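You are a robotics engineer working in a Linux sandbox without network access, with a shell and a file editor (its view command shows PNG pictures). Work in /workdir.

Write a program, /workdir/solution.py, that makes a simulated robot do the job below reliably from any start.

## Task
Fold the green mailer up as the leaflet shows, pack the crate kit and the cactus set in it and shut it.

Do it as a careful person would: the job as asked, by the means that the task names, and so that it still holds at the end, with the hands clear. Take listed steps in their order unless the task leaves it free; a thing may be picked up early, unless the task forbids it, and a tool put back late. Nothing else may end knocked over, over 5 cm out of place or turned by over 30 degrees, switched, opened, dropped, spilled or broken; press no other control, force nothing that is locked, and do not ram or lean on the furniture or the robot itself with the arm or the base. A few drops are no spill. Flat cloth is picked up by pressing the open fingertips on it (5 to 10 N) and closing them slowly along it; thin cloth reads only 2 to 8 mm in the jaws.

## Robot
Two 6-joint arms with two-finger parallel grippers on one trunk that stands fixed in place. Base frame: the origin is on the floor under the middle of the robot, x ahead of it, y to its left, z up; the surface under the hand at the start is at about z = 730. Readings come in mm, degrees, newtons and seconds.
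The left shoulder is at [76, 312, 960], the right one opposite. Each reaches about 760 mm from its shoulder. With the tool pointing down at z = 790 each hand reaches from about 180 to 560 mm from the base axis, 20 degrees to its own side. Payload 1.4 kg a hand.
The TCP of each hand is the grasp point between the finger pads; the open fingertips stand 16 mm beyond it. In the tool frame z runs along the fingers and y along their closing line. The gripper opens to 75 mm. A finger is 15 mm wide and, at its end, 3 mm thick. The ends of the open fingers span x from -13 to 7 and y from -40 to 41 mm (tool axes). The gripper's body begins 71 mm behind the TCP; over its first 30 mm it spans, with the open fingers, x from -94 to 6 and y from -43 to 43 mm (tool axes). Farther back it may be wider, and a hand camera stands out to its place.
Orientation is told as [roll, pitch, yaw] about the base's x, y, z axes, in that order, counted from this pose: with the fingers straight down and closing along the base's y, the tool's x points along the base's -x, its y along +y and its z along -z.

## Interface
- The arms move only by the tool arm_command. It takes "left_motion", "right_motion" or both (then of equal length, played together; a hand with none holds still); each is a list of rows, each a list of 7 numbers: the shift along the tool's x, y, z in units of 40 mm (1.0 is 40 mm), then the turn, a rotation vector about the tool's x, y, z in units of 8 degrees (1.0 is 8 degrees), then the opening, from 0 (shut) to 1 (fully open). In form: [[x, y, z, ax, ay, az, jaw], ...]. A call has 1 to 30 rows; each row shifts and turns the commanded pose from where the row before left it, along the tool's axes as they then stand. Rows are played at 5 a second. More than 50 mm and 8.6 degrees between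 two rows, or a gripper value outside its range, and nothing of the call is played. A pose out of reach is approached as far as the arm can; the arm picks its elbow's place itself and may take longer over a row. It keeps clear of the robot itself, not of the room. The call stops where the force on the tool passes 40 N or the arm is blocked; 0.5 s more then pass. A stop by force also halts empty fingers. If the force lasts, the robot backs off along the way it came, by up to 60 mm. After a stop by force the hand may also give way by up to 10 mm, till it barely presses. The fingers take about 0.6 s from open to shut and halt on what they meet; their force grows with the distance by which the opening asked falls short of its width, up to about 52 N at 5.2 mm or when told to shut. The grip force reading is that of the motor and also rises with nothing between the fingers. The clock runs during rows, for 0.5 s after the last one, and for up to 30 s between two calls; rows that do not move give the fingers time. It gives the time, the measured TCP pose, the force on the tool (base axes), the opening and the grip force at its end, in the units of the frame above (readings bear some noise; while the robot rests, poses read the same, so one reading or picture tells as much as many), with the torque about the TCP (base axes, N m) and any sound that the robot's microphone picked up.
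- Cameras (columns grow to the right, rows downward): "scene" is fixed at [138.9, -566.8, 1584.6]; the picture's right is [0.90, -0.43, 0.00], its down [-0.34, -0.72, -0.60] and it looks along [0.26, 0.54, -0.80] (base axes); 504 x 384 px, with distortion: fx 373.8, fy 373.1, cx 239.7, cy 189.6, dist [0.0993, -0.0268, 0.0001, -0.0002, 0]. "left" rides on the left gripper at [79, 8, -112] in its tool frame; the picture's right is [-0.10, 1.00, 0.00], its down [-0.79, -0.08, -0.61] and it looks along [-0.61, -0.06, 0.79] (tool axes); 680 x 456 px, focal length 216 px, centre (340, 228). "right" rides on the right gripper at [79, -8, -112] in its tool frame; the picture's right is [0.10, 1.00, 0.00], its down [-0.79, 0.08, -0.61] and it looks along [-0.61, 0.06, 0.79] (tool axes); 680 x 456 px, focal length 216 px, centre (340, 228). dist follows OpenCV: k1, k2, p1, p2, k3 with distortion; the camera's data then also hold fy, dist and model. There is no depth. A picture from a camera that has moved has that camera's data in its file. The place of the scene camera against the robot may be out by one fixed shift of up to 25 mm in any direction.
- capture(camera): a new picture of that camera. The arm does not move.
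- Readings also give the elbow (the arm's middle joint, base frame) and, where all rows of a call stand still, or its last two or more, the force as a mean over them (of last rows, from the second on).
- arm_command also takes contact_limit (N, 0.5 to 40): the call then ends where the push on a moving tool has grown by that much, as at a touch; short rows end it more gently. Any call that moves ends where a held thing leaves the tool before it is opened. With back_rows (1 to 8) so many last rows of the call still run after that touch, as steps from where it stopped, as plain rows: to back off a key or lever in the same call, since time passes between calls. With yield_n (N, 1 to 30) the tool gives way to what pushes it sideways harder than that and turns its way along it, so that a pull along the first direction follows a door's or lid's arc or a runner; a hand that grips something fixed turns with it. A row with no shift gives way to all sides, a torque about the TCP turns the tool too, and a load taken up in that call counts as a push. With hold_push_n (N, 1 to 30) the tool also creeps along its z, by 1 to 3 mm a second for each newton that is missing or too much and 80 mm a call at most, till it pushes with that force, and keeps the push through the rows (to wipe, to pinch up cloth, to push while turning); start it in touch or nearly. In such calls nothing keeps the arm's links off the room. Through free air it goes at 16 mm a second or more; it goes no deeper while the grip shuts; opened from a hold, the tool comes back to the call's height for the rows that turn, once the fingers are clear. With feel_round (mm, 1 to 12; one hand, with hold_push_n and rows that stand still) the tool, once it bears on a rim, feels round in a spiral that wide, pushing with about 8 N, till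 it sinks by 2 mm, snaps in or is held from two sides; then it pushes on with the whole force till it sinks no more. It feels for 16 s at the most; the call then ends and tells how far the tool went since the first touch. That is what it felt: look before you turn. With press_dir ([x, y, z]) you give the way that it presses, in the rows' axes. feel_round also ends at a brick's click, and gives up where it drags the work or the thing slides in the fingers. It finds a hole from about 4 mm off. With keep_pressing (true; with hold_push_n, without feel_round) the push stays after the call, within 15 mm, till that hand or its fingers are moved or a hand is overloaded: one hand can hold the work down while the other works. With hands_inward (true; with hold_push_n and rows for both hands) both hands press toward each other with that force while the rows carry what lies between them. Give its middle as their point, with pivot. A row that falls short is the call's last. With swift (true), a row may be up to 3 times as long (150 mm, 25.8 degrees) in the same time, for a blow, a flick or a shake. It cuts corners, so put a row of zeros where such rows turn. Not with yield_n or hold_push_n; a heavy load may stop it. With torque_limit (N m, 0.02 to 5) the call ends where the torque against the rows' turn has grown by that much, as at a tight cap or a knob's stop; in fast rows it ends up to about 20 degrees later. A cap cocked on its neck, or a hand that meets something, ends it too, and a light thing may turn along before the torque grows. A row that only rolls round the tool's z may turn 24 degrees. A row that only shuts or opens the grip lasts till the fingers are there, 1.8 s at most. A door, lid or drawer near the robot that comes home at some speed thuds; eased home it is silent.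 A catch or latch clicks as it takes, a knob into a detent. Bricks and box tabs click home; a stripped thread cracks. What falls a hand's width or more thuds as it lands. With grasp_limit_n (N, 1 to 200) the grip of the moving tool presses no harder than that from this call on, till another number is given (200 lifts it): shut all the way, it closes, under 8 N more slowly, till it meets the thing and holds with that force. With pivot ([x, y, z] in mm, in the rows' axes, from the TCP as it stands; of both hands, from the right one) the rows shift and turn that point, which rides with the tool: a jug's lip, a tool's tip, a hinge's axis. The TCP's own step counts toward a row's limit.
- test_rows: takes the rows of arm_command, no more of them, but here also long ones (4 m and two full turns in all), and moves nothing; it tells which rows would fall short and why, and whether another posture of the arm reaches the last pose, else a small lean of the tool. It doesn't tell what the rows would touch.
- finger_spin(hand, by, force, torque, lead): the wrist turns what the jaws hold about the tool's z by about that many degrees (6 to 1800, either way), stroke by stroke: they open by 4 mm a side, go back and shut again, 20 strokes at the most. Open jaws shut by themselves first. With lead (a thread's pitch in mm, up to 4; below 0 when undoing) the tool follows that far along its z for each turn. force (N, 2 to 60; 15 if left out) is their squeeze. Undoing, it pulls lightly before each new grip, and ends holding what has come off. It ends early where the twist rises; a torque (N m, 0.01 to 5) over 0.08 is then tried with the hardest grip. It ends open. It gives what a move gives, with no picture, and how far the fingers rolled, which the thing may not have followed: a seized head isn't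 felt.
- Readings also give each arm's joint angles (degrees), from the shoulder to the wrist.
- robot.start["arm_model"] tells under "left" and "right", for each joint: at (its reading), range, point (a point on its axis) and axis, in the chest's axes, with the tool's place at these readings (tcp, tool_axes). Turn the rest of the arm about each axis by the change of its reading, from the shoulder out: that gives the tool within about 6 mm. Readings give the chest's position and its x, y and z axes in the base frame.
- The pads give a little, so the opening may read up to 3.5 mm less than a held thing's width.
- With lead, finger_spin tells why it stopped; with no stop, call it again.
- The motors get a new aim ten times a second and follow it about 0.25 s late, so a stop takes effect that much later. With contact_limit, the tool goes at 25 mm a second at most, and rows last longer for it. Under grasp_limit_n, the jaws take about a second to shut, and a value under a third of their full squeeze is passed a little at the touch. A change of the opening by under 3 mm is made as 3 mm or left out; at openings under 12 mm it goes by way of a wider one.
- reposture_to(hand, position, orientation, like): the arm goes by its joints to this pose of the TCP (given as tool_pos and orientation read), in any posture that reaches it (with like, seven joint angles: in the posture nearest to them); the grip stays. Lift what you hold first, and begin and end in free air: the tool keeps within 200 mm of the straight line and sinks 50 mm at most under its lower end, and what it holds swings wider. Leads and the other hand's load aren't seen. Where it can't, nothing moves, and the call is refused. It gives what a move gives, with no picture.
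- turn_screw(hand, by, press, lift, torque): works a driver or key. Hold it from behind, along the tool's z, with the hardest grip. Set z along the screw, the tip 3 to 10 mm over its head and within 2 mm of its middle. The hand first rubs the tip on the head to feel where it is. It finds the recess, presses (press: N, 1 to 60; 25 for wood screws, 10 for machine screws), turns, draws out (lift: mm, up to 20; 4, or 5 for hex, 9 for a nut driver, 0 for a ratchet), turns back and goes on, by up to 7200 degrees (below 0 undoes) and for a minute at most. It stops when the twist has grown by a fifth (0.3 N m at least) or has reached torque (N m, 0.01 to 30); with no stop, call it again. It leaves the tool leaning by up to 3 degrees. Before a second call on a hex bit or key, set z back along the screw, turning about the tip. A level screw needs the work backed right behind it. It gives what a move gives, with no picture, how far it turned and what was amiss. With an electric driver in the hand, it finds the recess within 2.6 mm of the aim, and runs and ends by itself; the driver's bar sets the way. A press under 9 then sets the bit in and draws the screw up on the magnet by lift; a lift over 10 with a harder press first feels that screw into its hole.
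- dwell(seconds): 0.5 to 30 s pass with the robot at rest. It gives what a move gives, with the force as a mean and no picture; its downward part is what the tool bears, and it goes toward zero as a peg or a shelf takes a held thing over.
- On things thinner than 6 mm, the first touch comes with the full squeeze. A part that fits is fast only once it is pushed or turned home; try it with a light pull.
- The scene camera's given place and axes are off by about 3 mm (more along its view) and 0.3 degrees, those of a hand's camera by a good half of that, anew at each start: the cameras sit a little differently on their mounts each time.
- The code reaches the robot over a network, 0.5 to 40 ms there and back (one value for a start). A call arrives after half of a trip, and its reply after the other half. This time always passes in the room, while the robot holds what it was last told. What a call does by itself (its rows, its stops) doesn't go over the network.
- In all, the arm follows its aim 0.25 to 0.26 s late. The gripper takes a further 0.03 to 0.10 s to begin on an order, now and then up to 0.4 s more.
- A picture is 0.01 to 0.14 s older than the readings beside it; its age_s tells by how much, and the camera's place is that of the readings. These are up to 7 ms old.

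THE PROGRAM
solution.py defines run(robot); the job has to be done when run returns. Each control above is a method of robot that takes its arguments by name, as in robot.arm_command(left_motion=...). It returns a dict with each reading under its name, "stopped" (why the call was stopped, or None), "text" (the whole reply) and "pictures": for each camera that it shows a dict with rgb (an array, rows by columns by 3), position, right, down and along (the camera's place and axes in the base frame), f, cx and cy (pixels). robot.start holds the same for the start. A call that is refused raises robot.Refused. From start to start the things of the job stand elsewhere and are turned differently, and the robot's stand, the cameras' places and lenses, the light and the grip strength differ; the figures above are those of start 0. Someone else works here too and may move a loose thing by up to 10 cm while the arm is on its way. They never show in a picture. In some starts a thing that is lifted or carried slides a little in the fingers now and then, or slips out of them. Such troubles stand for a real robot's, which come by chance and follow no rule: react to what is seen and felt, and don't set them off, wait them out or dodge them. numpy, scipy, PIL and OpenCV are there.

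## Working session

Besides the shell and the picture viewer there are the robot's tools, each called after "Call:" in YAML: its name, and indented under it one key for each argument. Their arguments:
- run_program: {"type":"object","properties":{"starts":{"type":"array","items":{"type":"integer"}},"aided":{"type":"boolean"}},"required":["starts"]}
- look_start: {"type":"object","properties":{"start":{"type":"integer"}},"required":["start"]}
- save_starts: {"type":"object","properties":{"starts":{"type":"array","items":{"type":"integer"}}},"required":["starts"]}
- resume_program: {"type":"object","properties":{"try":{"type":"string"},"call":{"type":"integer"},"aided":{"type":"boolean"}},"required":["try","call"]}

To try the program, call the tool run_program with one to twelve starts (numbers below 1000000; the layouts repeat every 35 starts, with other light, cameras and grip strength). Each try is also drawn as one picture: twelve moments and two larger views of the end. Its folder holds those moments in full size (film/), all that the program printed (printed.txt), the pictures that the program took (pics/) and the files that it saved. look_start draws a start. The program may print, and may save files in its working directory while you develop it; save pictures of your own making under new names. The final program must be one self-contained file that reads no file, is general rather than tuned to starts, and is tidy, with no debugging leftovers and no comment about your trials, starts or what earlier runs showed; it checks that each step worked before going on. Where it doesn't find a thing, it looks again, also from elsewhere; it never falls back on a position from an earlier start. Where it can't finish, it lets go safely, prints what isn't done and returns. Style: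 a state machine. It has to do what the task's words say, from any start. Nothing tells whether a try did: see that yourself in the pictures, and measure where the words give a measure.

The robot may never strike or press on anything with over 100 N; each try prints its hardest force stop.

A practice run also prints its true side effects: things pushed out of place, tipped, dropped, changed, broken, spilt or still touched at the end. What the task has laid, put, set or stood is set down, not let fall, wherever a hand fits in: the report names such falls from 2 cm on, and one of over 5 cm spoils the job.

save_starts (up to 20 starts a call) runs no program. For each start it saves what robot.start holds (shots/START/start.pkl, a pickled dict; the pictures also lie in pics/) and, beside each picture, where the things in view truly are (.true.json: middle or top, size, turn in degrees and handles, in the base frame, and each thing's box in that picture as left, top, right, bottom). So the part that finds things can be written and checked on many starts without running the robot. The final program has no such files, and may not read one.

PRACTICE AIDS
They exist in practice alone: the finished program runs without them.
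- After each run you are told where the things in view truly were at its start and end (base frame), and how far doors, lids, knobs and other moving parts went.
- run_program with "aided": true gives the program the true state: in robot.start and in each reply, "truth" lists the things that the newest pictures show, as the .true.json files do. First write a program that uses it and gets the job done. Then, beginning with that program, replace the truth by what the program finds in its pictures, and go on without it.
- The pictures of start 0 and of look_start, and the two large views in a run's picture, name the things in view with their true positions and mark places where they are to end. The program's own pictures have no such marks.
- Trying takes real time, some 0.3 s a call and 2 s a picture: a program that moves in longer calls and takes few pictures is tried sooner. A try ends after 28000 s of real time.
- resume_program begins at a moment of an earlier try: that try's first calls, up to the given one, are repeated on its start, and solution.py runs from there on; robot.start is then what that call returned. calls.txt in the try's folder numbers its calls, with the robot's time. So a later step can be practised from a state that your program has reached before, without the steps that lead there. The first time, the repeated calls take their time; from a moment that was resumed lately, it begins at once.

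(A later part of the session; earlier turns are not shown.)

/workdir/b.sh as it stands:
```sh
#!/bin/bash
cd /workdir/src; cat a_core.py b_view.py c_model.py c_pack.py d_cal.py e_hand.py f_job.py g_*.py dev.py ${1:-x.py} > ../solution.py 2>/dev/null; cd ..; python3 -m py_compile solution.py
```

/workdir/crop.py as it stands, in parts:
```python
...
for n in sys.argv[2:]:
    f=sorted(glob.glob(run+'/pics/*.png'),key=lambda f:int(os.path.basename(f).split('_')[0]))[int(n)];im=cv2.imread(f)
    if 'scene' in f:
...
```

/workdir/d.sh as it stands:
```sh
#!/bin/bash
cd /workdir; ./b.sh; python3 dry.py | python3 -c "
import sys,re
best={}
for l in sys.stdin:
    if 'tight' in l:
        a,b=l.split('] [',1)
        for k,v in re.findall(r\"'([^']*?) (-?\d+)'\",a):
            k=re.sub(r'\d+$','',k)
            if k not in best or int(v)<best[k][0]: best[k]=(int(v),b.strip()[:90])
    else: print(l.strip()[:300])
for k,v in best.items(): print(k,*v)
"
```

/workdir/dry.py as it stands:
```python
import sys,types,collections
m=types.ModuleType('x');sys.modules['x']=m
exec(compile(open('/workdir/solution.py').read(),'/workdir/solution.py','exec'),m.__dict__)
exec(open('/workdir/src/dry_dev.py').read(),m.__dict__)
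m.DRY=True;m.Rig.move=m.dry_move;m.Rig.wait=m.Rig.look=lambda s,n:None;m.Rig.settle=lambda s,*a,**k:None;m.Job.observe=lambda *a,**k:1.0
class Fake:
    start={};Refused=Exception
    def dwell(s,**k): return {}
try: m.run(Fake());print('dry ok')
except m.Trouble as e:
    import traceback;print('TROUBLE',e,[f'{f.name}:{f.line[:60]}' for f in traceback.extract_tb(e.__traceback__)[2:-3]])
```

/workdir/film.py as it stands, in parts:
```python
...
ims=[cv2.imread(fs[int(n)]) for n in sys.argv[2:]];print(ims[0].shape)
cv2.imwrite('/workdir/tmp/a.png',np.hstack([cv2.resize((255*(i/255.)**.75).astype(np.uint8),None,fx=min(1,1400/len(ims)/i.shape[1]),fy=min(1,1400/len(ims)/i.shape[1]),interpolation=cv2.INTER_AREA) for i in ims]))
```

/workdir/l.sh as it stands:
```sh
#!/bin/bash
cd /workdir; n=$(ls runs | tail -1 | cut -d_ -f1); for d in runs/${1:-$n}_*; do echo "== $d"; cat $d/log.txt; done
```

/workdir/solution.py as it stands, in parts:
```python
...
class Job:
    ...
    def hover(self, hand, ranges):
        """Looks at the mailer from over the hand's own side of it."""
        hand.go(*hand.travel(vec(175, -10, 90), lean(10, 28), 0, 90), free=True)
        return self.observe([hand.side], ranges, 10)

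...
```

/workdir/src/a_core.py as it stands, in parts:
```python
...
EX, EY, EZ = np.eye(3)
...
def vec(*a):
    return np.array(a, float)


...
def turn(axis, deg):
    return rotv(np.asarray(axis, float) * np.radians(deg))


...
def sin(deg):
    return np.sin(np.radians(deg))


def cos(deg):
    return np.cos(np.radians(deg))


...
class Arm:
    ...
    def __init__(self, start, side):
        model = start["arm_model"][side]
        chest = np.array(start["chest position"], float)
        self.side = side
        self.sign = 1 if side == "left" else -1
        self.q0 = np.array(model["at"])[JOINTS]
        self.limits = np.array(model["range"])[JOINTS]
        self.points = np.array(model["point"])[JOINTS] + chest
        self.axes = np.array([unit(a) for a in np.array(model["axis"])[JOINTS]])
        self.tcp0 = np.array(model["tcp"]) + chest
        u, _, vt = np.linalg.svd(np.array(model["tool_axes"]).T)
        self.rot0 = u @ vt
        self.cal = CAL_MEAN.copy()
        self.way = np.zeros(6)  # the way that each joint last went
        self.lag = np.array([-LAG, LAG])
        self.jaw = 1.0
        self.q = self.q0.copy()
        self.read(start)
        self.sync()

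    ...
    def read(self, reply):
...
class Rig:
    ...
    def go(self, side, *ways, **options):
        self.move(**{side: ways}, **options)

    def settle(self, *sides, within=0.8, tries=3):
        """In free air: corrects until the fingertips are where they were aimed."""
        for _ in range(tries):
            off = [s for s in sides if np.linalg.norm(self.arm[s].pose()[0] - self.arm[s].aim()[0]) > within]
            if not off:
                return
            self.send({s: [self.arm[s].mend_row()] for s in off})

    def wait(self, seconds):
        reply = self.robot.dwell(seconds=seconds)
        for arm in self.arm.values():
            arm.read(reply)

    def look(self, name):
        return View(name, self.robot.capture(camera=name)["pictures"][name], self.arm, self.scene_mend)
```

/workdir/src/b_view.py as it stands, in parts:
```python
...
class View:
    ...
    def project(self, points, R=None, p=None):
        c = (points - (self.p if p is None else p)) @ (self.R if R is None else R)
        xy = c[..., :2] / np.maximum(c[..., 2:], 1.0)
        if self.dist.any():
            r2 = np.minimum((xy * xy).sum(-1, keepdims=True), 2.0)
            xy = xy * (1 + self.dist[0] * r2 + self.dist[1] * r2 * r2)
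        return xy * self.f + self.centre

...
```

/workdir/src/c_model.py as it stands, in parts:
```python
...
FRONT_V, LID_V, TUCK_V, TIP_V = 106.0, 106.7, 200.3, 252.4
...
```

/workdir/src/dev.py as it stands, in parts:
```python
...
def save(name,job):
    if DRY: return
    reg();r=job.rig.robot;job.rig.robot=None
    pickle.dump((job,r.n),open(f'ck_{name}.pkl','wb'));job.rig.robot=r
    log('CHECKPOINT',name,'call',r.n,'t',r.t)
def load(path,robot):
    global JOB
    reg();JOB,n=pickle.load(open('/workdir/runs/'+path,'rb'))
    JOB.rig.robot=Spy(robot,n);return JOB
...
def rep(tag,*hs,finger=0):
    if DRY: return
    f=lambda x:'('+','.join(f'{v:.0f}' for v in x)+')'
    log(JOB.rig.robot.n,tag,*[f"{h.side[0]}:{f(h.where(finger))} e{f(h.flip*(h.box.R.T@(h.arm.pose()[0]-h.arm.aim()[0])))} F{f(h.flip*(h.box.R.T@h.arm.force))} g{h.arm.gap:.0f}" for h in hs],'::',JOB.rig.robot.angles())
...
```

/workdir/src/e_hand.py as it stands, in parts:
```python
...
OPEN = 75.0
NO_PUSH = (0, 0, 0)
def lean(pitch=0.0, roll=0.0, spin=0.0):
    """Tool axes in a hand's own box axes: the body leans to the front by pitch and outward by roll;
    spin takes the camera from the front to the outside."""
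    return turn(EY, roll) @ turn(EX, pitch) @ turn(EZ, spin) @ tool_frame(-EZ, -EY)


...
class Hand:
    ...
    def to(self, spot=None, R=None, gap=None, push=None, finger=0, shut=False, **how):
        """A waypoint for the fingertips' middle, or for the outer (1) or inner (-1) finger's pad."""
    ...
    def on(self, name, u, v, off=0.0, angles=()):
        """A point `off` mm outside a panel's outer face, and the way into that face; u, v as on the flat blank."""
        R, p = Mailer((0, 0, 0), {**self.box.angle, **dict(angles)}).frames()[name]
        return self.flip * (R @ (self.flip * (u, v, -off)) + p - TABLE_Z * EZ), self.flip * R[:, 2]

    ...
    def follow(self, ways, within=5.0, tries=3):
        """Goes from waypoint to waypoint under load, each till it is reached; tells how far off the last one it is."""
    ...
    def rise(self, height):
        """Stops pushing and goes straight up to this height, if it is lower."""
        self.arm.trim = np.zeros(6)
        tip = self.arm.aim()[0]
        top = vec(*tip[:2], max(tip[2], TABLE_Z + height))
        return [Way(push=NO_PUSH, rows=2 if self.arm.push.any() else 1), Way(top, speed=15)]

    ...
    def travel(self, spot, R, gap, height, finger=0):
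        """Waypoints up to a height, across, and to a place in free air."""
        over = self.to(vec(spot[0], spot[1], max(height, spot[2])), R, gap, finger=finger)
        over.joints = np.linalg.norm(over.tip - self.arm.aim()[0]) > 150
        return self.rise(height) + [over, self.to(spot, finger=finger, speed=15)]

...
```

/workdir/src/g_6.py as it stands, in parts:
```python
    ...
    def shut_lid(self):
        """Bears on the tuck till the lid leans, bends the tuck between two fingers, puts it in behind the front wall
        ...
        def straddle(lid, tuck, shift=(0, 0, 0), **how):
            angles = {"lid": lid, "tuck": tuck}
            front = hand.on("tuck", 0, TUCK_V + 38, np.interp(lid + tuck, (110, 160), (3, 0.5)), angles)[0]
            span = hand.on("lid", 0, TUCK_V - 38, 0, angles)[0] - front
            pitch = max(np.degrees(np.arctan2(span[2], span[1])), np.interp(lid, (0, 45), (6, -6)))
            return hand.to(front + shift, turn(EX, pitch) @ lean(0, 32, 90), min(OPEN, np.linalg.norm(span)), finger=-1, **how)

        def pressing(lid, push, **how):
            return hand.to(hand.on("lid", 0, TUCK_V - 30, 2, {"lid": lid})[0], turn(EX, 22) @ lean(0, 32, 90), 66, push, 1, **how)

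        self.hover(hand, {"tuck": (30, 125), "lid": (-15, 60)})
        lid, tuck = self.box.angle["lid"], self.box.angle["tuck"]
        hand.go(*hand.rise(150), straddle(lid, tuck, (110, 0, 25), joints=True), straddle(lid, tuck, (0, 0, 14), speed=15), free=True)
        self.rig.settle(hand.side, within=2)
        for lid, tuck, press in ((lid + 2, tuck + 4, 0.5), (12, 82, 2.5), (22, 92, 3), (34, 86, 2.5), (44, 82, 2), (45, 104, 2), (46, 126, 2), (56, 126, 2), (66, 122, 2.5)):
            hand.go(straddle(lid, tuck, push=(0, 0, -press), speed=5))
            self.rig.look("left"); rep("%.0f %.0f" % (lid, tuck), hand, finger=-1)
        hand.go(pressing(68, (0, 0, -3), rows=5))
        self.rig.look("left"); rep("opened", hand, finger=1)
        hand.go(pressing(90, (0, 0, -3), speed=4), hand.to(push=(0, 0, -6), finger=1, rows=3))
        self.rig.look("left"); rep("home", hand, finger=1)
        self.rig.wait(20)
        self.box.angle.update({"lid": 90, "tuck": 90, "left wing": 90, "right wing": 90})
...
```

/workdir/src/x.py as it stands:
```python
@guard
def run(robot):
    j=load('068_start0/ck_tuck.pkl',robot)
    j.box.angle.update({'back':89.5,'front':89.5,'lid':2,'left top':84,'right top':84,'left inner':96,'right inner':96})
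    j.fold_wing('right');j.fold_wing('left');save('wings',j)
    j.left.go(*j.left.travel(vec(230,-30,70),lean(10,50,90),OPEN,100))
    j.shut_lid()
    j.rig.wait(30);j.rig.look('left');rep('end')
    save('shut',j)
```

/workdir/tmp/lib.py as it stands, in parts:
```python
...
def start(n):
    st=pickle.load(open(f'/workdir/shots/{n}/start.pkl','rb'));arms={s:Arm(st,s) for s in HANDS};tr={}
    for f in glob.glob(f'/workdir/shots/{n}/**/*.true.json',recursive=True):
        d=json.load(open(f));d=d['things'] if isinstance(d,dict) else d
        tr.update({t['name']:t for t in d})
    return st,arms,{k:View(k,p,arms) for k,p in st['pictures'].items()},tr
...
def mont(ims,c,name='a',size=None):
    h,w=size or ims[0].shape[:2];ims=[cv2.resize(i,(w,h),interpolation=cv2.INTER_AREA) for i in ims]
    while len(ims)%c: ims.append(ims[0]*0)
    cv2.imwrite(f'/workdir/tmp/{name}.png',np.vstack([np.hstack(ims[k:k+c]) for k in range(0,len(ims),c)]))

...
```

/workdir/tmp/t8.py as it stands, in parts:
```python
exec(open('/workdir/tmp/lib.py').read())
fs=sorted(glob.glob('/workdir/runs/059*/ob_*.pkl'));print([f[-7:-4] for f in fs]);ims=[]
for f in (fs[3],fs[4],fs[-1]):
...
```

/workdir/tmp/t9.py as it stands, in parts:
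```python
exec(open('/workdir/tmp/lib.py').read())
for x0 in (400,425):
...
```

```bash
cd /workdir && ./l.sh | sed -E 's/ [lr]:\((7[0-9]|8[0-9]),-[0-9]+,4[0-9]\)[^:]*::/ ::/' | cut -c1-150
```

```text
== runs/069_start0
335 seen l 0.84 [420.    2.7 -87. ] lid~4 :: F=90 B=90 tuck=50 Lfe=89 Lbe=89 Lo=90 Lt=82 Li=97 Rt=84 Ri=95 |420,-9,-89
338 clamp :: Li=99 |421,-13,-89
340 seen r 0.84 [421.1  -1.7 -86.7] Rw~3 :: Ro=90 Rw=4 |421,-13,-89
345 11 1.0N 0.3 r:(101,43,96) e(-0,-4,-4) F(1,2,-0) g0 :: lid=3 Rw=9 |421,-13,-89
347 25 1.7N 0.6 r:(103,36,97) e(-0,3,-2) F(0,4,-2) g15 :: lid=5 Rw=13 |419,-14,-90
350 40 3.4N 0.3 r:(102,19,96) e(2,-1,-3) F(2,4,-0) g28 :: lid=9 Rw=28 |417,-15,-91
352 54 2.9N -0.2 r:(94,11,96) e(-0,-4,-3) F(3,3,-0) g34 :: Rw=53 |417,-15,-91
354 69 2.6N -0.5 r:(88,10,96) e(-0,-2,-2) F(2,2,-0) g40 :: lid=5 Rw=68 |417,-15,-91
356 83 2.8N -0.3 r:(81,12,98) e(0,1,1) F(1,0,-0) g43 :: lid=3 Rw=82 |418,-14,-91
358 98 2.7N -1.0 r:(71,10,99) e(-1,-3,1) F(2,-1,0) g43 :: lid=0 Rw=100 |418,-14,-90
360 112 2.2N -0.1 r:(63,21,100) e(-0,4,3) F(2,-0,-0) g36 :: lid=-2 Rw=116 |419,-14,-90
362 128 r:(54,17,100) e(-1,-3,2) F(3,0,0) g29 :: lid=0 Rw=126 |420,-13,-89 tilt 1
364 143 r:(49,26,99) e(0,-1,1) F(3,-0,1) g20 :: Rw=145 |420,-13,-89 tilt 1
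366 156 r:(45,32,99) e(0,-1,0) F(1,-5,0) g15 :: Rw=158 |420,-13,-89 tilt 1
374 seen r 0.81 [420.   -1.7 -87.1] Rw~95 :: Rw=94 |420,-13,-89
378 seen r 0.86 [418.4  -1.  -86.4] lid~2 ::  |419,-13,-89
380 clamp ::  |418,-7,-88
382 seen l 0.80 [418.3   5.3 -86.1] Lw~1 ::  |418,-7,-88
389 9 1.0N -0.0 l:(103,45,97) e(0,-4,-2) F(1,3,-1) g0 :: lid=3 Lw=6 |418,-7,-88
391 24 1.9N 0.2 l:(104,39,98) e(-1,3,-2) F(1,4,-2) g14 :: Lw=11 |418,-6,-87
394 39 2.8N 0.7 l:(99,21,97) e(-1,-1,-2) F(1,1,-0) g28 :: lid=8 Lw=34 |417,-6,-87 tilt 1
396 53 2.5N 0.5 l:(95,14,97) e(-0,-2,-3) F(3,3,-1) g35 :: Lw=50 |416,-6,-87
398 68 1.8N 0.3 l:(86,10,98) e(-2,-2,-1) F(2,2,-1) g40 :: lid=4 Lw=68 |417,-6,-87 tilt 1
400 83 1.7N 0.4 l:(80,12,98) e(-0,1,-2) F(2,2,0) g43 :: Lw=78 |417,-6,-87 tilt 1
402 97 1.8N 0.6 l:(73,15,99) e(1,2,0) F(3,1,1) g43 :: lid=1 Lw=93 |417,-6,-87 tilt 1
404 112 1.6N 0.4 l:(62,16,99) e(-1,-1,-0) F(2,-2,1) g37 :: lid=-1 Lw=110 |418,-7,-88 tilt 1
406 128 l:(54,18,99) e(-1,-3,0) F(2,-2,1) g29 :: Lw=125 |418,-7,-88 tilt 1
408 143 l:(48,25,100) e(-1,-2,1) F(3,-1,1) g22 :: Lw=142 |419,-7,-88 tilt 1
410 156 l:(45,33,101) e(-0,-1,1) F(2,0,1) g14 :: Lw=157 |419,-7,-88 tilt 1
418 seen l 0.81 [420.1   2.8 -86. ] Lw~93 :: Lw=94 Ri=97 |419,-7,-88
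CHECKPOINT wings call 420 t 866.50
423 seen r 0.88 [417.5   3.1 -86.5] lid~2 tuck~48 ::  |419,-8,-88
427 4 52 r:(-0,17,178) e(-0,4,0) F(-1,4,1) g72 :: lid=3 tuck=52 |419,-8,-88
429 12 82 r:(1,-4,153) e(0,4,-0) F(0,2,2) g62 :: lid=13 tuck=77 |419,-8,-88
431 22 92 r:(0,-19,138) e(0,3,3) F(0,1,3) g56 :: lid=23 tuck=85 |419,-8,-88
433 34 86 r:(-0,-36,121) e(-0,2,-1) F(0,-1,2) g59 :: lid=36 tuck=83 |419,-8,-88
435 44 82 r:(-2,-46,111) e(-2,2,3) F(-0,1,2) g59 :: lid=38 |419,-8,-88
437 45 104 r:(-2,-44,97) e(-1,-6,1) F(-0,1,2) g49 :: lid=49 tuck=90 |419,-8,-88
439 46 126 r:(0,-31,86) e(0,-6,-3) F(0,2,1) g37 :: lid=62 tuck=73 |443,-9,-87
441 56 126 r:(1,-36,71) e(0,-8,-4) F(-1,2,0) g36 :: lid=71 tuck=69 |443,-9,-87
443 66 122 r:(2,-39,55) e(2,-6,-6) F(-0,-0,4) g40 :: lid=78 tuck=65 |444,-9,-87
445 opened r:(3,-11,82) e(4,-2,-5) F(-1,1,-0) g66 :: lid=75 tuck=50 |444,-9,-88 tilt 3
447 home r:(2,-14,65) e(1,-1,1) F(2,-2,9) g66 :: lid=86 tuck=37 |439,-10,-89
451 seen r 0.82 [439.7   3.  -86.6] lid~56 tuck~90 Rw~90 :: lid=53 |439,-9,-89
453 end ::  |439,-9,-89
CHECKPOINT shut call 453 t 957.30
```

```bash
cd /workdir && cat > side.py <<'E'
#!/usr/bin/env python3
"""side.py RUN idx.. : zoomed crops of the side camera"""
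import sys,glob,cv2,numpy as np,os,json
run=sorted(glob.glob('/workdir/runs/'+sys.argv[1]+'*'))[-1];ims=[]
for n in sys.argv[2:]:
    f=sorted(glob.glob(run+'/pics/*.png'),key=lambda f:int(os.path.basename(f).split('_')[0]))[int(n)];im=cv2.imread(f)
    c=json.load(open(f[:-3]+'json'));d=np.array([410,0,830])-c['position'];z=d@c['along']
    x,y=int(c['cx']+c['f']*(d@c['right'])/z),int(c['cy']+c['f']*(d@c['down'])/z);k=int(c['f']/z*115)
    im=cv2.resize(cv2.getRectSubPix(im,(2*k,2*k),(x,y)),(330,330),interpolation=cv2.INTER_CUBIC)
    if 'scene' not in f: im=im[::-1,::-1].copy()
    im=(255*(im/255.)**.6).astype(np.uint8);cv2.putText(im,n,(5,18),0,0.6,(0,255,255),2);ims.append(im)
cv2.imwrite('/workdir/tmp/a.png',np.hstack(ims))
E
chmod +x side.py; ./side.py 069 -9 -8 -7 -6
```

```text
(no output)
```

View /workdir/tmp/a.png

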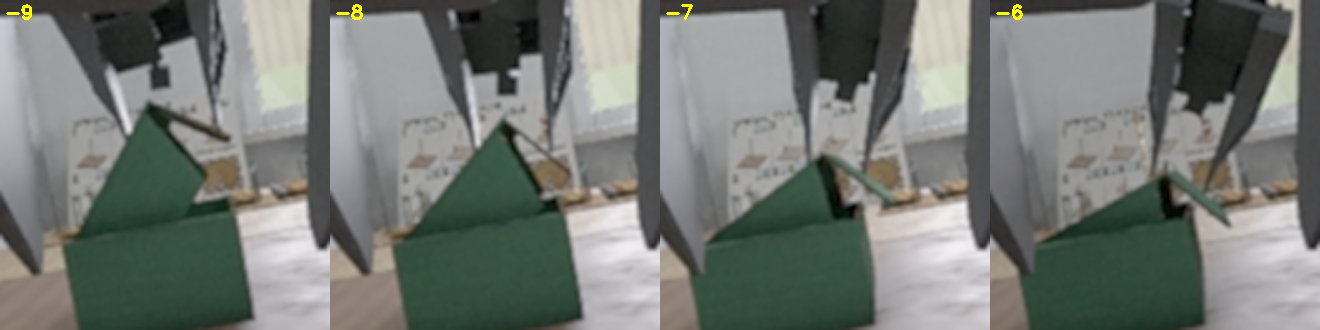

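```bash
cd /workdir && python3 - <<'E'
s=open('src/g_6.py').read()
a=s.index("            span = hand.on(\"lid\", 0, TUCK_V - 38");b=s.index("        def pressing")
s=s[:a]+'''            back, inward = hand.on("lid", 0, TUCK_V - 36, np.interp(tuck, (95, 120), (7, 0)), angles)
            span = back - front
            pitch = max(np.degrees(np.arctan2(span[2], span[1])), np.interp(lid, (0, 25), (6, 2)))
            gap = span @ inward / (vec(0, cos(pitch), sin(pitch)) @ inward)
            return hand.to(front + shift, turn(EX, pitch) @ lean(0, 32, 90), min(OPEN, gap), finger=-1, **how)

'''+s[b:]
s=s.replace("(12, 82, 2.5), (22, 92, 3), (34, 86, 2.5), (44, 82, 2), (45, 104, 2), (46, 126, 2), (56, 126, 2), (66, 122, 2.5)","(10, 82, 2.5), (15, 100, 3.5), (19, 115, 3.5), (24, 127, 3.5), (35, 127, 3), (46, 127, 2.5), (56, 126, 2.5), (66, 122, 2.5)")
open('src/g_6.py','w').write(s)
open('src/x.py','w').write('''@guard
def run(robot):
    j=load('069_start0/ck_wings.pkl',robot)
    j.left.go(*j.left.travel(vec(230,-30,70),lean(10,50,90),OPEN,100))
    j.shut_lid()
    j.rig.wait(30);j.rig.look('left');rep('end')
    save('shut',j)
''')
E
./d.sh
```

```text
dry ok
tuck/R -8 'shut_lid:hand.go(straddle(lid, tuck, push=(0, 0, ']
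```

Call:
resume_program:
  try: "069_start0"
  call: 420
  aided: true

```text
start 0: the program ran to its end; ended at 958 s after 34 calls; force stops 0; side effects: none; picture: runs/070_start0/film.png
truly, at the start (base frame, mm): green mailer middle [398.0, 28.0, 731.0], turned -102.0 degrees; crate kit middle [585.0, 206.0, 738.0], turned -118.0 degrees; green mailer inside top [402.0, 27.0, 733.0], turned -102.0 degrees; cactus set middle [526.0, -179.0, 738.0], turned -158.0 degrees; stair tread middle [271.0, -570.0, 772.0], turned -180.0 degrees; stair tread middle [368.0, -570.0, 772.0], turned -180.0 degrees; newel post middle [470.0, -542.0, 769.0], turned 180.0 degrees; glazed roof panel middle [118.0, -560.0, 738.0], turned 180.0 degrees; stair tread middle [271.0, -662.0, 772.0], turned -180.0 degrees; stair tread middle [368.0, -662.0, 772.0], turned -180.0 degrees; pole sleeve middle [520.0, -542.0, 763.0], turned 180.0 degrees; green mailer left inner wall middle [434.0, 200.0, 731.0], turned to -0.0 degrees (shut 90.0, open 0.0); tiled stair base middle [520.0, -675.0, 839.0], turned 180.0 degrees; green mailer right inner wall middle [363.0, -145.0, 731.0], turned to -0.0 degrees (shut 90.0, open 0.0); green mailer left wall top middle [428.0, 169.0, 731.0], turned to -0.0 degrees (shut 90.0, open 0.0); green mailer right wall top middle [369.0, -114.0, 731.0], turned to -0.0 degrees (shut 90.0, open 0.0)
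truly, at the end (base frame, mm): green mailer middle [453.0, -90.0, 731.0], turned -98.0 degrees; crate kit middle [465.0, -95.0, 741.0], turned 88.0 degrees; green mailer inside top [457.0, -90.0, 733.0], turned -98.0 degrees; cactus set middle [455.0, -87.0, 758.0], turned -103.0 degrees; green mailer right lid wing middle [451.0, -161.0, 821.0], turned to 94.0 degrees (shut 90.0, open 0.0); green mailer right wall top middle [442.0, -169.0, 790.0], turned to 83.5 degrees (shut 90.0, open 0.0); green mailer right outer wall middle [442.0, -173.0, 761.0], turned to 89.6 degrees (shut 90.0, open 0.0); green mailer right inner wall middle [443.0, -166.0, 762.0], turned to 95.8 degrees (shut 90.0, open 0.0); green mailer tuck flap middle [433.0, -87.0, 866.0], turned to 76.4 degrees (shut 90.0, open 0.0); green mailer lid middle [478.0, -93.0, 831.0], turned to 26.2 degrees (shut 90.0, open 0.0); green mailer front wall middle [405.0, -83.0, 760.0], turned to 89.6 degrees (shut 90.0, open 0.0); green mailer back wall middle [501.0, -96.0, 761.0], turned to 91.3 degrees (shut 90.0, open 0.0); green mailer left lid wing middle [470.0, -21.0, 821.0], turned to 93.5 degrees (shut 90.0, open 0.0); green mailer left wall top middle [464.0, -10.0, 790.0], turned to 81.4 degrees (shut 90.0, open 0.0); green mailer left inner wall middle [463.0, -14.0, 762.0], turned to 97.8 degrees (shut 90.0, open 0.0); green mailer left outer wall middle [464.0, -7.0, 761.0], turned to 89.6 degrees (shut 90.0, open 0.0)
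truly, parts that move: green mailer left inner wall turns from 90 (shut) to 0 (open) degrees: -0 at the start, -0 to 99 on the way, 97.8 at the end; green mailer right inner wall turns from 90 (shut) to 0 (open) degrees: -0 at the start, -0 to 96.8 on the way, 95.8 at the end; green mailer left wall top turns from 90 (shut) to 0 (open) degrees: -0 at the start, -0 to 82.2 on the way, 81.4 at the end; green mailer right wall top turns from 90 (shut) to 0 (open) degrees: -0 at the start, -0 to 84.2 on the way, 83.5 at the end; green mailer left lid wing turns from 90 (shut) to 0 (open) degrees: 0.8 at the start, 0.8 to 157 on the way, 93.5 at the end; green mailer left outer wall turns from 90 (shut) to 0 (open) degrees: 89.6 at the start, 89.6 to 90.4 on the way, 89.6 at the end; green mailer lid turns from 90 (shut) to 0 (open) degrees: 1.4 at the start, -1.9 to 51.8 on the way, 26.2 at the end; green mailer tuck flap turns from 90 (shut) to 0 (open) degrees: 49.7 at the start, 48.6 to 135.5 on the way, 76.4 at the end
```

```bash
cd /workdir && ./l.sh | cut -c1-150
```

```text
== runs/070_start0
423 seen r 0.87 [417.    2.8 -86.4] lid~2 tuck~48 :: F=90 B=90 tuck=49 Lo=90 Lt=81 Li=98 Lw=94 Ro=90 Rt=84 Ri=96 Rw=94 |419,-8,-88
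428 4 52 r:(1,17,179) e(1,2,0) F(-1,3,1) g35 :: lid=3 tuck=52 |419,-8,-88
430 10 82 r:(1,-2,156) e(1,2,0) F(0,-1,1) g46 :: lid=10 tuck=77 |419,-8,-88
432 15 100 r:(1,-10,138) e(1,1,-1) F(2,-2,4) g46 :: lid=17 tuck=96 |419,-8,-88
434 19 115 r:(1,-15,125) e(1,-5,0) F(1,0,4) g41 :: lid=19 tuck=108 |419,-8,-88
436 24 127 r:(1,-9,118) e(2,-0,5) F(1,-1,5) g34 :: lid=22 tuck=121 |419,-8,-88
438 35 127 r:(-1,-12,107) e(-1,5,5) F(1,2,4) g35 :: lid=25 tuck=131 |419,-8,-88
440 46 127 r:(-1,-16,94) e(-1,8,7) F(-1,1,3) g35 :: lid=32 tuck=135 |419,-8,-88
442 56 126 r:(-2,-22,82) e(-1,6,7) F(-1,2,2) g35 :: lid=43 |419,-8,-88
444 66 122 r:(-2,-27,69) e(-2,6,9) F(1,0,4) g38 :: lid=52 tuck=132 |419,-8,-88
446 opened r:(-0,3,97) e(0,13,8) F(0,2,2) g66 :: lid=45 tuck=81 |413,-9,-89
448 home r:(-3,7,86) e(-5,21,19) F(3,-1,10) g67 :: lid=47 tuck=92 |412,-7,-90
452 seen r 0.73 [454.5 -78.  -95.6] lid~87 tuck~90 :: lid=26 tuck=76 |453,-90,-98
454 end ::  |453,-90,-98
CHECKPOINT shut call 454 t 957.50
```

```bash
cd /workdir && python3 - <<'E'
s=open('src/g_6.py').read()
a=s.index("        def pressing");
s=s[:a]+'''        def pressing(lid, gap, press, **how):
            spot = hand.on("lid", 0, TUCK_V - 34, 2, {"lid": lid})[0]
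            return hand.to(spot, turn(EX, 12) @ lean(0, 32, 90), gap, (0, 0, -press), 1, **how)

        self.hover(hand, {"tuck": (30, 125), "lid": (-15, 60)})
        first, tuck = self.box.angle["lid"], self.box.angle["tuck"]
        hand.go(*hand.rise(150), straddle(first, tuck, (110, 0, 25), joints=True), straddle(first, tuck, (0, 0, 14), speed=15), free=True)
        self.rig.settle(hand.side, within=2)
        hand.go(straddle(first + 2, tuck + 4, speed=5), *[straddle(max(lid, first + 5), t, push=(0, 0, -press), speed=5)
                                                          for lid, t, press in ((10, 82, 2.5), (15, 100, 3.5), (19, 113, 3.5), (26, 120, 4))])
        self.rig.look("left"); rep("bent", hand, finger=-1)
        for lid in (36, 46, 56, 66):
            hand.follow([straddle(max(lid, first + 5), 120, push=(0, -1, -4), speed=6)], 4, 2)
            self.rig.look("left"); rep("%.0f" % lid, hand, finger=-1)
        hand.go(pressing(68, 46, 4, speed=8), pressing(70, 66, 4, rows=2))
        self.rig.look("left"); rep("opened", hand, finger=1)
        hand.follow([pressing(lid, 66, 4, speed=4) for lid in (80, 92)], 4, 2)
        self.rig.look("left"); rep("home", hand, finger=1)
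        self.rig.wait(25)
        self.box.angle.update({"lid": 90, "tuck": 90, "left wing": 90, "right wing": 90})
        hand.go(hand.to(gap=OPEN, push=NO_PUSH, rows=2), *hand.rise(170), hand.to(vec(150, -10, 170)))
        self.hover(hand, {"lid": (10, 96)})
'''
open('src/g_6.py','w').write(s)
E
./d.sh
```

```text
dry ok
tuck/R -9 'follow:self.trace([way])', 'trace:self.go(*ways[k:k + step])']
```

Call:
resume_program:
  try: "069_start0"
  call: 420
  aided: true

```text
start 0: the program ran to its end; ended at 962 s after 29 calls; force stops 0; side effects: none; picture: runs/071_start0/film.png
truly, at the start (base frame, mm): green mailer middle [398.0, 28.0, 731.0], turned -102.0 degrees; crate kit middle [585.0, 206.0, 738.0], turned -118.0 degrees; green mailer inside top [402.0, 27.0, 733.0], turned -102.0 degrees; cactus set middle [526.0, -179.0, 738.0], turned -158.0 degrees; stair tread middle [271.0, -570.0, 772.0], turned -180.0 degrees; stair tread middle [368.0, -570.0, 772.0], turned -180.0 degrees; newel post middle [470.0, -542.0, 769.0], turned 180.0 degrees; glazed roof panel middle [118.0, -560.0, 738.0], turned 180.0 degrees; stair tread middle [271.0, -662.0, 772.0], turned -180.0 degrees; stair tread middle [368.0, -662.0, 772.0], turned -180.0 degrees; pole sleeve middle [520.0, -542.0, 763.0], turned 180.0 degrees; green mailer left inner wall middle [434.0, 200.0, 731.0], turned to -0.0 degrees (shut 90.0, open 0.0); tiled stair base middle [520.0, -675.0, 839.0], turned 180.0 degrees; green mailer right inner wall middle [363.0, -145.0, 731.0], turned to -0.0 degrees (shut 90.0, open 0.0); green mailer left wall top middle [428.0, 169.0, 731.0], turned to -0.0 degrees (shut 90.0, open 0.0); green mailer right wall top middle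 [369.0, -114.0, 731.0], turned to -0.0 degrees (shut 90.0, open 0.0)
truly, at the end (base frame, mm): green mailer right wall top middle [422.0, -86.0, 790.0], turned to 83.5 degrees (shut 90.0, open 0.0); green mailer right outer wall middle [422.0, -89.0, 761.0], turned to 89.5 degrees (shut 90.0, open 0.0); green mailer right lid wing middle [423.0, -76.0, 768.0], turned to 94.2 degrees (shut 90.0, open 0.0); green mailer left wall top middle [418.0, 75.0, 790.0], turned to 81.5 degrees (shut 90.0, open 0.0); green mailer left outer wall middle [418.0, 78.0, 761.0], turned to 89.6 degrees (shut 90.0, open 0.0); green mailer left inner wall middle [418.0, 71.0, 762.0], turned to 97.7 degrees (shut 90.0, open 0.0); green mailer lid middle [420.0, -6.0, 789.0], turned to 89.5 degrees (shut 90.0, open 0.0); green mailer tuck flap middle [374.0, -7.0, 763.0], turned to 90.1 degrees (shut 90.0, open 0.0); green mailer front wall middle [371.0, -7.0, 760.0], turned to 89.2 degrees (shut 90.0, open 0.0); green mailer back wall middle [468.0, -4.0, 761.0], turned to 91.1 degrees (shut 90.0, open 0.0); newel post middle [470.0, -542.0, 769.0], turned 180.0 degrees; pole sleeve middle [520.0, -542.0, 763.0], turned 180.0 degrees; mailer leaflet middle [755.0, -1.0, 863.0], turned -93.0 degrees; stair tread middle [368.0, -570.0, 772.0], turned -180.0 degrees; stair tread middle [271.0, -570.0, 772.0], turned -180.0 degrees
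truly, parts that move: green mailer left inner wall turns from 90 (shut) to 0 (open) degrees: -0 at the start, -0 to 97.8 on the way, 97.7 at the end; green mailer right inner wall turns from 90 (shut) to 0 (open) degrees: -0 at the start, -0 to 95.8 on the way, 95.8 at the end; green mailer left wall top turns from 90 (shut) to 0 (open) degrees: -0 at the start, -0 to 81.5 on the way, 81.5 at the end; green mailer right wall top turns from 90 (shut) to 0 (open) degrees: -0 at the start, -0 to 83.5 on the way, 83.5 at the end; green mailer left lid wing turns from 90 (shut) to 0 (open) degrees: 93.8 at the start, 93.7 to 93.8 on the way, 93.7 at the end; green mailer left outer wall turns from 90 (shut) to 0 (open) degrees: 89.6 at the start, 89.6 to 89.6 on the way, 89.6 at the end; green mailer lid turns from 90 (shut) to 0 (open) degrees: 0.5 at the start, 0.5 to 89.5 on the way, 89.5 at the end; green mailer tuck flap turns from 90 (shut) to 0 (open) degrees: 48.6 at the start, 48.6 to 119.3 on the way, 90.1 at the end
```

```bash
cd /workdir && ./l.sh | cut -c1-150
```

```text
== runs/071_start0
423 seen r 0.87 [416.8   2.9 -86.4] lid~2 tuck~48 :: F=90 B=90 tuck=49 Lo=90 Lt=81 Li=98 Lw=94 Ro=90 Rt=84 Ri=96 Rw=94 |419,-8,-88
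426 bent r:(-0,-12,119) e(-1,1,4) F(0,-1,6) g38 :: lid=22 tuck=116 |420,-8,-88
428 36 r:(-1,-22,105) e(-1,1,3) F(-0,2,4) g40 :: lid=32 tuck=119 |420,-8,-89
430 46 r:(-1,-32,90) e(-1,-3,0) F(-1,2,4) g40 :: lid=45 |420,-8,-89
433 56 r:(1,-39,68) e(1,-6,-7) F(-0,1,2) g40 :: lid=65 tuck=112 |420,-8,-88
436 66 r:(3,-39,55) e(2,-5,-6) F(0,-1,4) g39 :: lid=73 |421,-9,-88
438 opened r:(11,1,81) e(10,7,-3) F(-0,2,-0) g66 :: lid=70 tuck=104 |425,-12,-88
443 home r:(1,-7,63) e(1,4,1) F(2,1,2) g66 :: lid=88 tuck=91 |420,-6,-88
447 seen r 0.88 [419.2   5.6 -86.4] lid~86 Rw~90 ::  |420,-6,-88
449 end ::  |420,-6,-88
CHECKPOINT shut call 449 t 962.20
```

```bash
cd /workdir && cat tmp/lib.py | head -40; ls shots | wc -l; python3 - <<'E'
import json,glob,numpy as np
rows=[]
for n in range(35):
    t={}
    for f in glob.glob(f'shots/{n}/pics/*.true.json'):
        d=json.load(open(f)); d=d if isinstance(d,list) else d.get('things',d)
        for x in d: t[x['name']]=x
    m=t['green mailer'];y=np.radians(m['yaw'])
    mid=np.array(m['centre'][:2])+60*np.array([-np.sin(y),np.cos(y)])
    L=t.get('mailer leaflet',{}).get('centre',[0,0,0])
    c=[t.get(k,{}).get('centre',[0,0,0])[:2] for k in('crate kit','cactus set')]
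    rows.append((L[0],f"{n}: mid {mid[0]:.0f},{mid[1]:.0f} yaw {m['yaw']:.0f} leaf {L[0]:.0f},{L[1]:.0f} d {L[0]-mid[0]:.0f} c {c[0][0]:.0f},{c[0][1]:.0f} k {c[1][0]:.0f},{c[1][1]:.0f}"))
print('\n'.join(r for _,r in sorted(rows)))
E
```

```text
import sys,types,glob
exec(open('/workdir/solution.py').read().split('@guard')[0])
exec(open('/workdir/src/dry_dev.py').read())
class Fake:
    start={};Refused=Exception
def start(n):
    st=pickle.load(open(f'/workdir/shots/{n}/start.pkl','rb'));arms={s:Arm(st,s) for s in HANDS};tr={}
    for f in glob.glob(f'/workdir/shots/{n}/**/*.true.json',recursive=True):
        d=json.load(open(f));d=d['things'] if isinstance(d,dict) else d
        tr.update({t['name']:t for t in d})
    return st,arms,{k:View(k,p,arms) for k,p in st['pictures'].items()},tr
def ob(path):
    reg();vs,place,angle,t=pickle.load(open(glob.glob('/workdir/runs/'+path)[0],'rb'));out=[]
    for d in vs:
        v=View.__new__(View);v.nudge=np.zeros(6);v.__dict__.update(d);f=v.rgb.astype(np.float32)
        v.green=cv2.GaussianBlur((f[...,1]-f[...,0])/(f.sum(-1)+20),(0,0),0.7);v.mix=f[...,1]-.85*f[...,0];out.append(v)
    return out,Mailer(place,angle),t
def draw(v,m=None,reach=3,sc=1):
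    im=(255*(v.rgb[...,::-1]/255.)**.7).astype(np.uint8);im[v.free<.5,0]=160
    im=cv2.resize(im,None,fx=sc,fy=sc)
    if m is not None:
        o,P,off,n=m.matches(v,reach)
        for p,e in zip(v.project(P),off): cv2.circle(im,tuple(int(round(x)) for x in (p+.5)*sc-.5),1,(0,255,255) if abs(e)<1.5 else (0,0,255),-1)
    return im if v.name=='scene' else im[::-1,::-1].copy()
def mont(ims,c,name='a',size=None):
    h,w=size or ims[0].shape[:2];ims=[cv2.resize(i,(w,h),interpolation=cv2.INTER_AREA) for i in ims]
    while len(ims)%c: ims.append(ims[0]*0)
    cv2.imwrite(f'/workdir/tmp/{name}.png',np.vstack([np.hstack(ims[k:k+c]) for k in range(0,len(ims),c)]))

def job(n=0,place=(405,-10,-90)):
    f=Fake();f.start=start(n)[0];j=Job(f);j.box.place=vec(*place);return j
def rch(h,spot,R):
    w=h.to(vec(*spot),R);return round(h.arm.reach(w.tip,w.R))
38
0: mid 457,16 yaw -102 leaf 0,0 d -457 c 585,206 k 526,-179
10: mid 501,-60 yaw -71 leaf 0,0 d -501 c 647,142 k 683,-336
11: mid 344,1 yaw -122 leaf 0,0 d -344 c 509,171 k 426,-194
12: mid 459,74 yaw -117 leaf 0,0 d -459 c 637,270 k 568,-182
13: mid 357,-120 yaw 134 leaf 0,0 d -357 c 519,83 k 518,-307
14: mid 437,-18 yaw 68 leaf 0,0 d -437 c 666,205 k 659,-141
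15: mid 487,28 yaw -83 leaf 0,0 d -487 c 537,230 k 555,-182
16: mid 469,26 yaw -76 leaf 0,0 d -469 c 570,222 k 568,-193
17: mid 399,-12 yaw -77 leaf 0,0 d -399 c 565,171 k 531,-179
18: mid 499,20 yaw -99 leaf 0,0 d -499 c 577,248 k 637,-172
19: mid 358,-21 yaw -99 leaf 0,0 d -358 c 488,153 k 467,-278
1: mid 410,-39 yaw -125 leaf 0,0 d -410 c 568,200 k 481,-277
20: mid 500,82 yaw -106 leaf 0,0 d -500 c 644,243 k 553,-125
21: mid 475,87 yaw -109 leaf 0,0 d -475 c 601,269 k 461,-168
22: mid 399,25 yaw -64 leaf 0,0 d -399 c 581,203 k 460,-235
23: mid 484,-139 yaw -90 leaf 0,0 d -484 c 615,75 k 581,-321
24: mid 415,-110 yaw -121 leaf 0,0 d -415 c 576,78 k 508,-313
25: mid 482,14 yaw -101 leaf 0,0 d -482 c 629,183 k 503,-256
26: mid 396,-116 yaw -97 leaf 0,0 d -396 c 513,135 k 548,-271
27: mid 543,-82 yaw -99 leaf 0,0 d -543 c 679,102 k 666,-272
28: mid 405,-90 yaw -106 leaf 0,0 d -405 c 595,110 k 608,-281
29: mid 449,-5 yaw -104 leaf 0,0 d -449 c 567,199 k 598,-213
2: mid 497,1 yaw -115 leaf 0,0 d -497 c 622,243 k 684,-174
30: mid 378,58 yaw -118 leaf 0,0 d -378 c 525,231 k 413,-152
31: mid 531,78 yaw -75 leaf 0,0 d -531 c 626,297 k 695,-102
32: mid 467,-17 yaw -105 leaf 0,0 d -467 c 604,239 k 657,-204
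33: mid 451,-118 yaw -110 leaf 0,0 d -451 c 612,54 k 549,-311
34: mid 424,82 yaw -61 leaf 0,0 d -424 c 451,270 k 582,-120
3: mid 509,-52 yaw -84 leaf 0,0 d -509 c 608,138 k 638,-236
4: mid 504,-15 yaw -61 leaf 0,0 d -504 c 653,164 k 657,-172
5: mid 464,-84 yaw -120 leaf 0,0 d -464 c 555,184 k 547,-283
6: mid 503,-105 yaw -96 leaf 0,0 d -503 c 440,183 k 578,-343
7: mid 502,95 yaw -95 leaf 0,0 d -502 c 583,282 k 508,-162
8: mid 451,-47 yaw -84 leaf 0,0 d -451 c 632,112 k 614,-187
9: mid 500,-103 yaw -58 leaf 0,0 d -500 c 593,117 k 641,-234
```

```bash
cd /workdir && ls tmp | tr '\n' ' '; ls | tr '\n' ' '; cat src/c_pack.py | sed -n 1,30p; cat src/b_view.py | sed -n 1,60p; cat dry.py
```

```text
a.png avg.png b.png fit0.py fit1.py fit2.py fits.pkl fits1.pkl hh.py hh2.py k.py k1.py k2.py k3.py k4.py lib.py lib0.py m1.png m2.png mont.py o1.py o2.py o3.py r.py r1.py summ.py t1.py t2.py t5.py t6.py t7.py t8.py t9.py NOTES.md __pycache__ b.sh build.sh crop.py d.sh dry.py film.py l.sh old pics runs shots show.py side.py solution.py src start0 tmp 

# ---------------------------------------------------------------- the two things to pack
TALL = 17.0
WHITE, WOOD, TAN, GREY = (205, 200, 190), (100, 72, 52), (175, 150, 95), (150, 145, 138)
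ORANGE, PINK = (160, 78, 34), (170, 52, 105)


def tones(rgb):
    """Lightness and two colour balances, which shade and exposure only shift."""
    r, g, b = np.moveaxis(np.log(np.asarray(rgb, np.float32) + 12), -1, 0)
    return np.stack([g, 1.5 * (r - g), 2.0 * (b - g)], -1)


class Pack:
    """A flat carton, known by its label: patches (half width, from, to, colour) on white."""

    def __init__(self, name, side, length, width, patches):
        self.name, self.side, self.half, self.patches = name, side, vec(length, width) / 2, patches
        self.place, self.level = None, TABLE_Z

    def at(self, x=0.0, y=0.0, z=0.0):
        return vec(*self.place[:2], self.level + z) + turn(EZ, self.place[2]) @ vec(x, y, 0)

    def label(self, xy, slant, level):
        """The tones seen at points of the top's plane along rays of this slant, and which points count."""
        top, *sides = ((np.abs(xy + k * TALL * slant) < self.half).all(-1) for k in (0, 0.3, 0.6, 0.95))
        side = np.any(sides, axis=0)
        rgb = np.where(top[..., None], WHITE, np.where(side[..., None], 0.6 * vec(*self.patches[0][3]), WOOD))
        for half, low, high, colour in self.patches:


# ---------------------------------------------------------------- pictures
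class View:
    """A picture with its camera; a hand's camera is placed by the arm's calibration."""

    def __init__(self, name, picture, arms, mend=None):
        self.name = name
        self.rgb = np.asarray(picture["rgb"])
        self.f = vec(picture["f"], picture.get("fy", picture["f"]))
        self.centre = vec(picture["cx"], picture["cy"])
        self.dist = np.asarray(picture.get("dist", np.zeros(5)), float)
        u, _, vt = np.linalg.svd(np.column_stack([picture[k] for k in ("right", "down", "along")]))
        self.R, self.p = u @ vt, np.array(picture["position"], float)
        self.arm = arm = arms.get(name)
        if arm is not None:
            tcp, tool = arm.read_pose
            self.mount = tool.T @ self.R, tool.T @ (self.p - tcp)
            self.q, self.way = arm.q.copy(), arm.way.copy()
            self.torque = arm.weight_torque(self.q)
            self.R, self.p = self.placed(arm.cal)
        elif mend is not None:
            self.R, self.p = mend[0] @ self.R, self.p + mend[1]
        self.nudge = np.zeros(6)
        self.free = self.unhidden(arms)
        f = self.rgb.astype(np.float32)
        self.green = cv2.GaussianBlur((f[..., 1] - f[..., 0]) / (f.sum(-1) + 20), (0, 0), 0.7)
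        self.mix = f[..., 1] - 0.85 * f[..., 0]

    def placed(self, cal):
        tcp, tool = self.arm.fk(self.q + self.arm.slack(self.q, self.way, cal, self.torque))
        return tool @ rotv(np.radians(cal[9:12])) @ self.mount[0], tcp + tool @ (self.mount[1] + cal[6:9])

    def mend(self, nudge):
        """Shifts (mm) and turns (degrees) the camera by `nudge` from where it was placed."""
        step, self.nudge = nudge - self.nudge, nudge
        self.R, self.p = rotv(np.radians(step[3:])) @ self.R, self.p + step[:3]

    def unhidden(self, arms):
        """1 where the robot itself does not hide the scene."""
        mask = np.ones(self.rgb.shape[:2], np.uint8)
        for arm in arms.values():
            for hull in arm.hulls(whole=arm is not self.arm):
                hull = hull[(hull - self.p) @ self.R[:, 2] > 8]
                if len(hull) > 2:
                    uv = np.clip(self.project(hull), -3000, 3000).astype(np.int32)
                    cv2.fillConvexPoly(mask, cv2.convexHull(uv), 0)
        return cv2.erode(mask, np.ones((7, 7), np.uint8), borderValue=0).astype(np.float32)

    def project(self, points, R=None, p=None):
        c = (points - (self.p if p is None else p)) @ (self.R if R is None else R)
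        xy = c[..., :2] / np.maximum(c[..., 2:], 1.0)
        if self.dist.any():
            r2 = np.minimum((xy * xy).sum(-1, keepdims=True), 2.0)
            xy = xy * (1 + self.dist[0] * r2 + self.dist[1] * r2 * r2)
        return xy * self.f + self.centre

    def rays(self, uv):
        seen = xy = (uv - self.centre) / self.f
        for _ in range(4 * self.dist.any()):
import sys,types,collections
m=types.ModuleType('x');sys.modules['x']=m
exec(compile(open('/workdir/solution.py').read(),'/workdir/solution.py','exec'),m.__dict__)
exec(open('/workdir/src/dry_dev.py').read(),m.__dict__)
m.DRY=True;m.Rig.move=m.dry_move;m.Rig.wait=m.Rig.look=lambda s,n:None;m.Rig.settle=lambda s,*a,**k:None;m.Job.observe=lambda *a,**k:1.0
class Fake:
    start={};Refused=Exception
    def dwell(s,**k): return {}
try: m.run(Fake());print('dry ok')
except m.Trouble as e:
    import traceback;print('TROUBLE',e,[f'{f.name}:{f.line[:60]}' for f in traceback.extract_tb(e.__traceback__)[2:-3]])
```

```bash
cd /workdir && cat > tmp/top.py <<'E'
exec(open('/workdir/tmp/lib.py').read())
ims=[]
for n in map(int,sys.argv[1:]):
    st,arms,vs,tr=start(n);v=vs['scene']
    X,Y=np.meshgrid(np.arange(850,100,-2.5),np.arange(500,-500,-2.5),indexing='ij')
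    uv=v.project(np.stack([X,Y,0*X+730],-1)).astype(np.float32)
    im=cv2.remap(v.rgb[...,::-1].copy(),uv[...,0],uv[...,1],cv2.INTER_LINEAR);im=(255*(im/255.)**.7).astype(np.uint8)
    for x in range(200,801,100): cv2.line(im,(0,int((850-x)/2.5)),(400,int((850-x)/2.5)),(0,255,255),1) if x in(300,400) else cv2.line(im,(0,int((850-x)/2.5)),(30,int((850-x)/2.5)),(0,255,255),1)
    cv2.putText(im,str(n),(35,18),0,.6,(0,0,255),2);ims.append(im)
mont(ims,4)
E
python3 tmp/top.py 27 31 3 6 11 13 14 19
```

```text
(no output)
```

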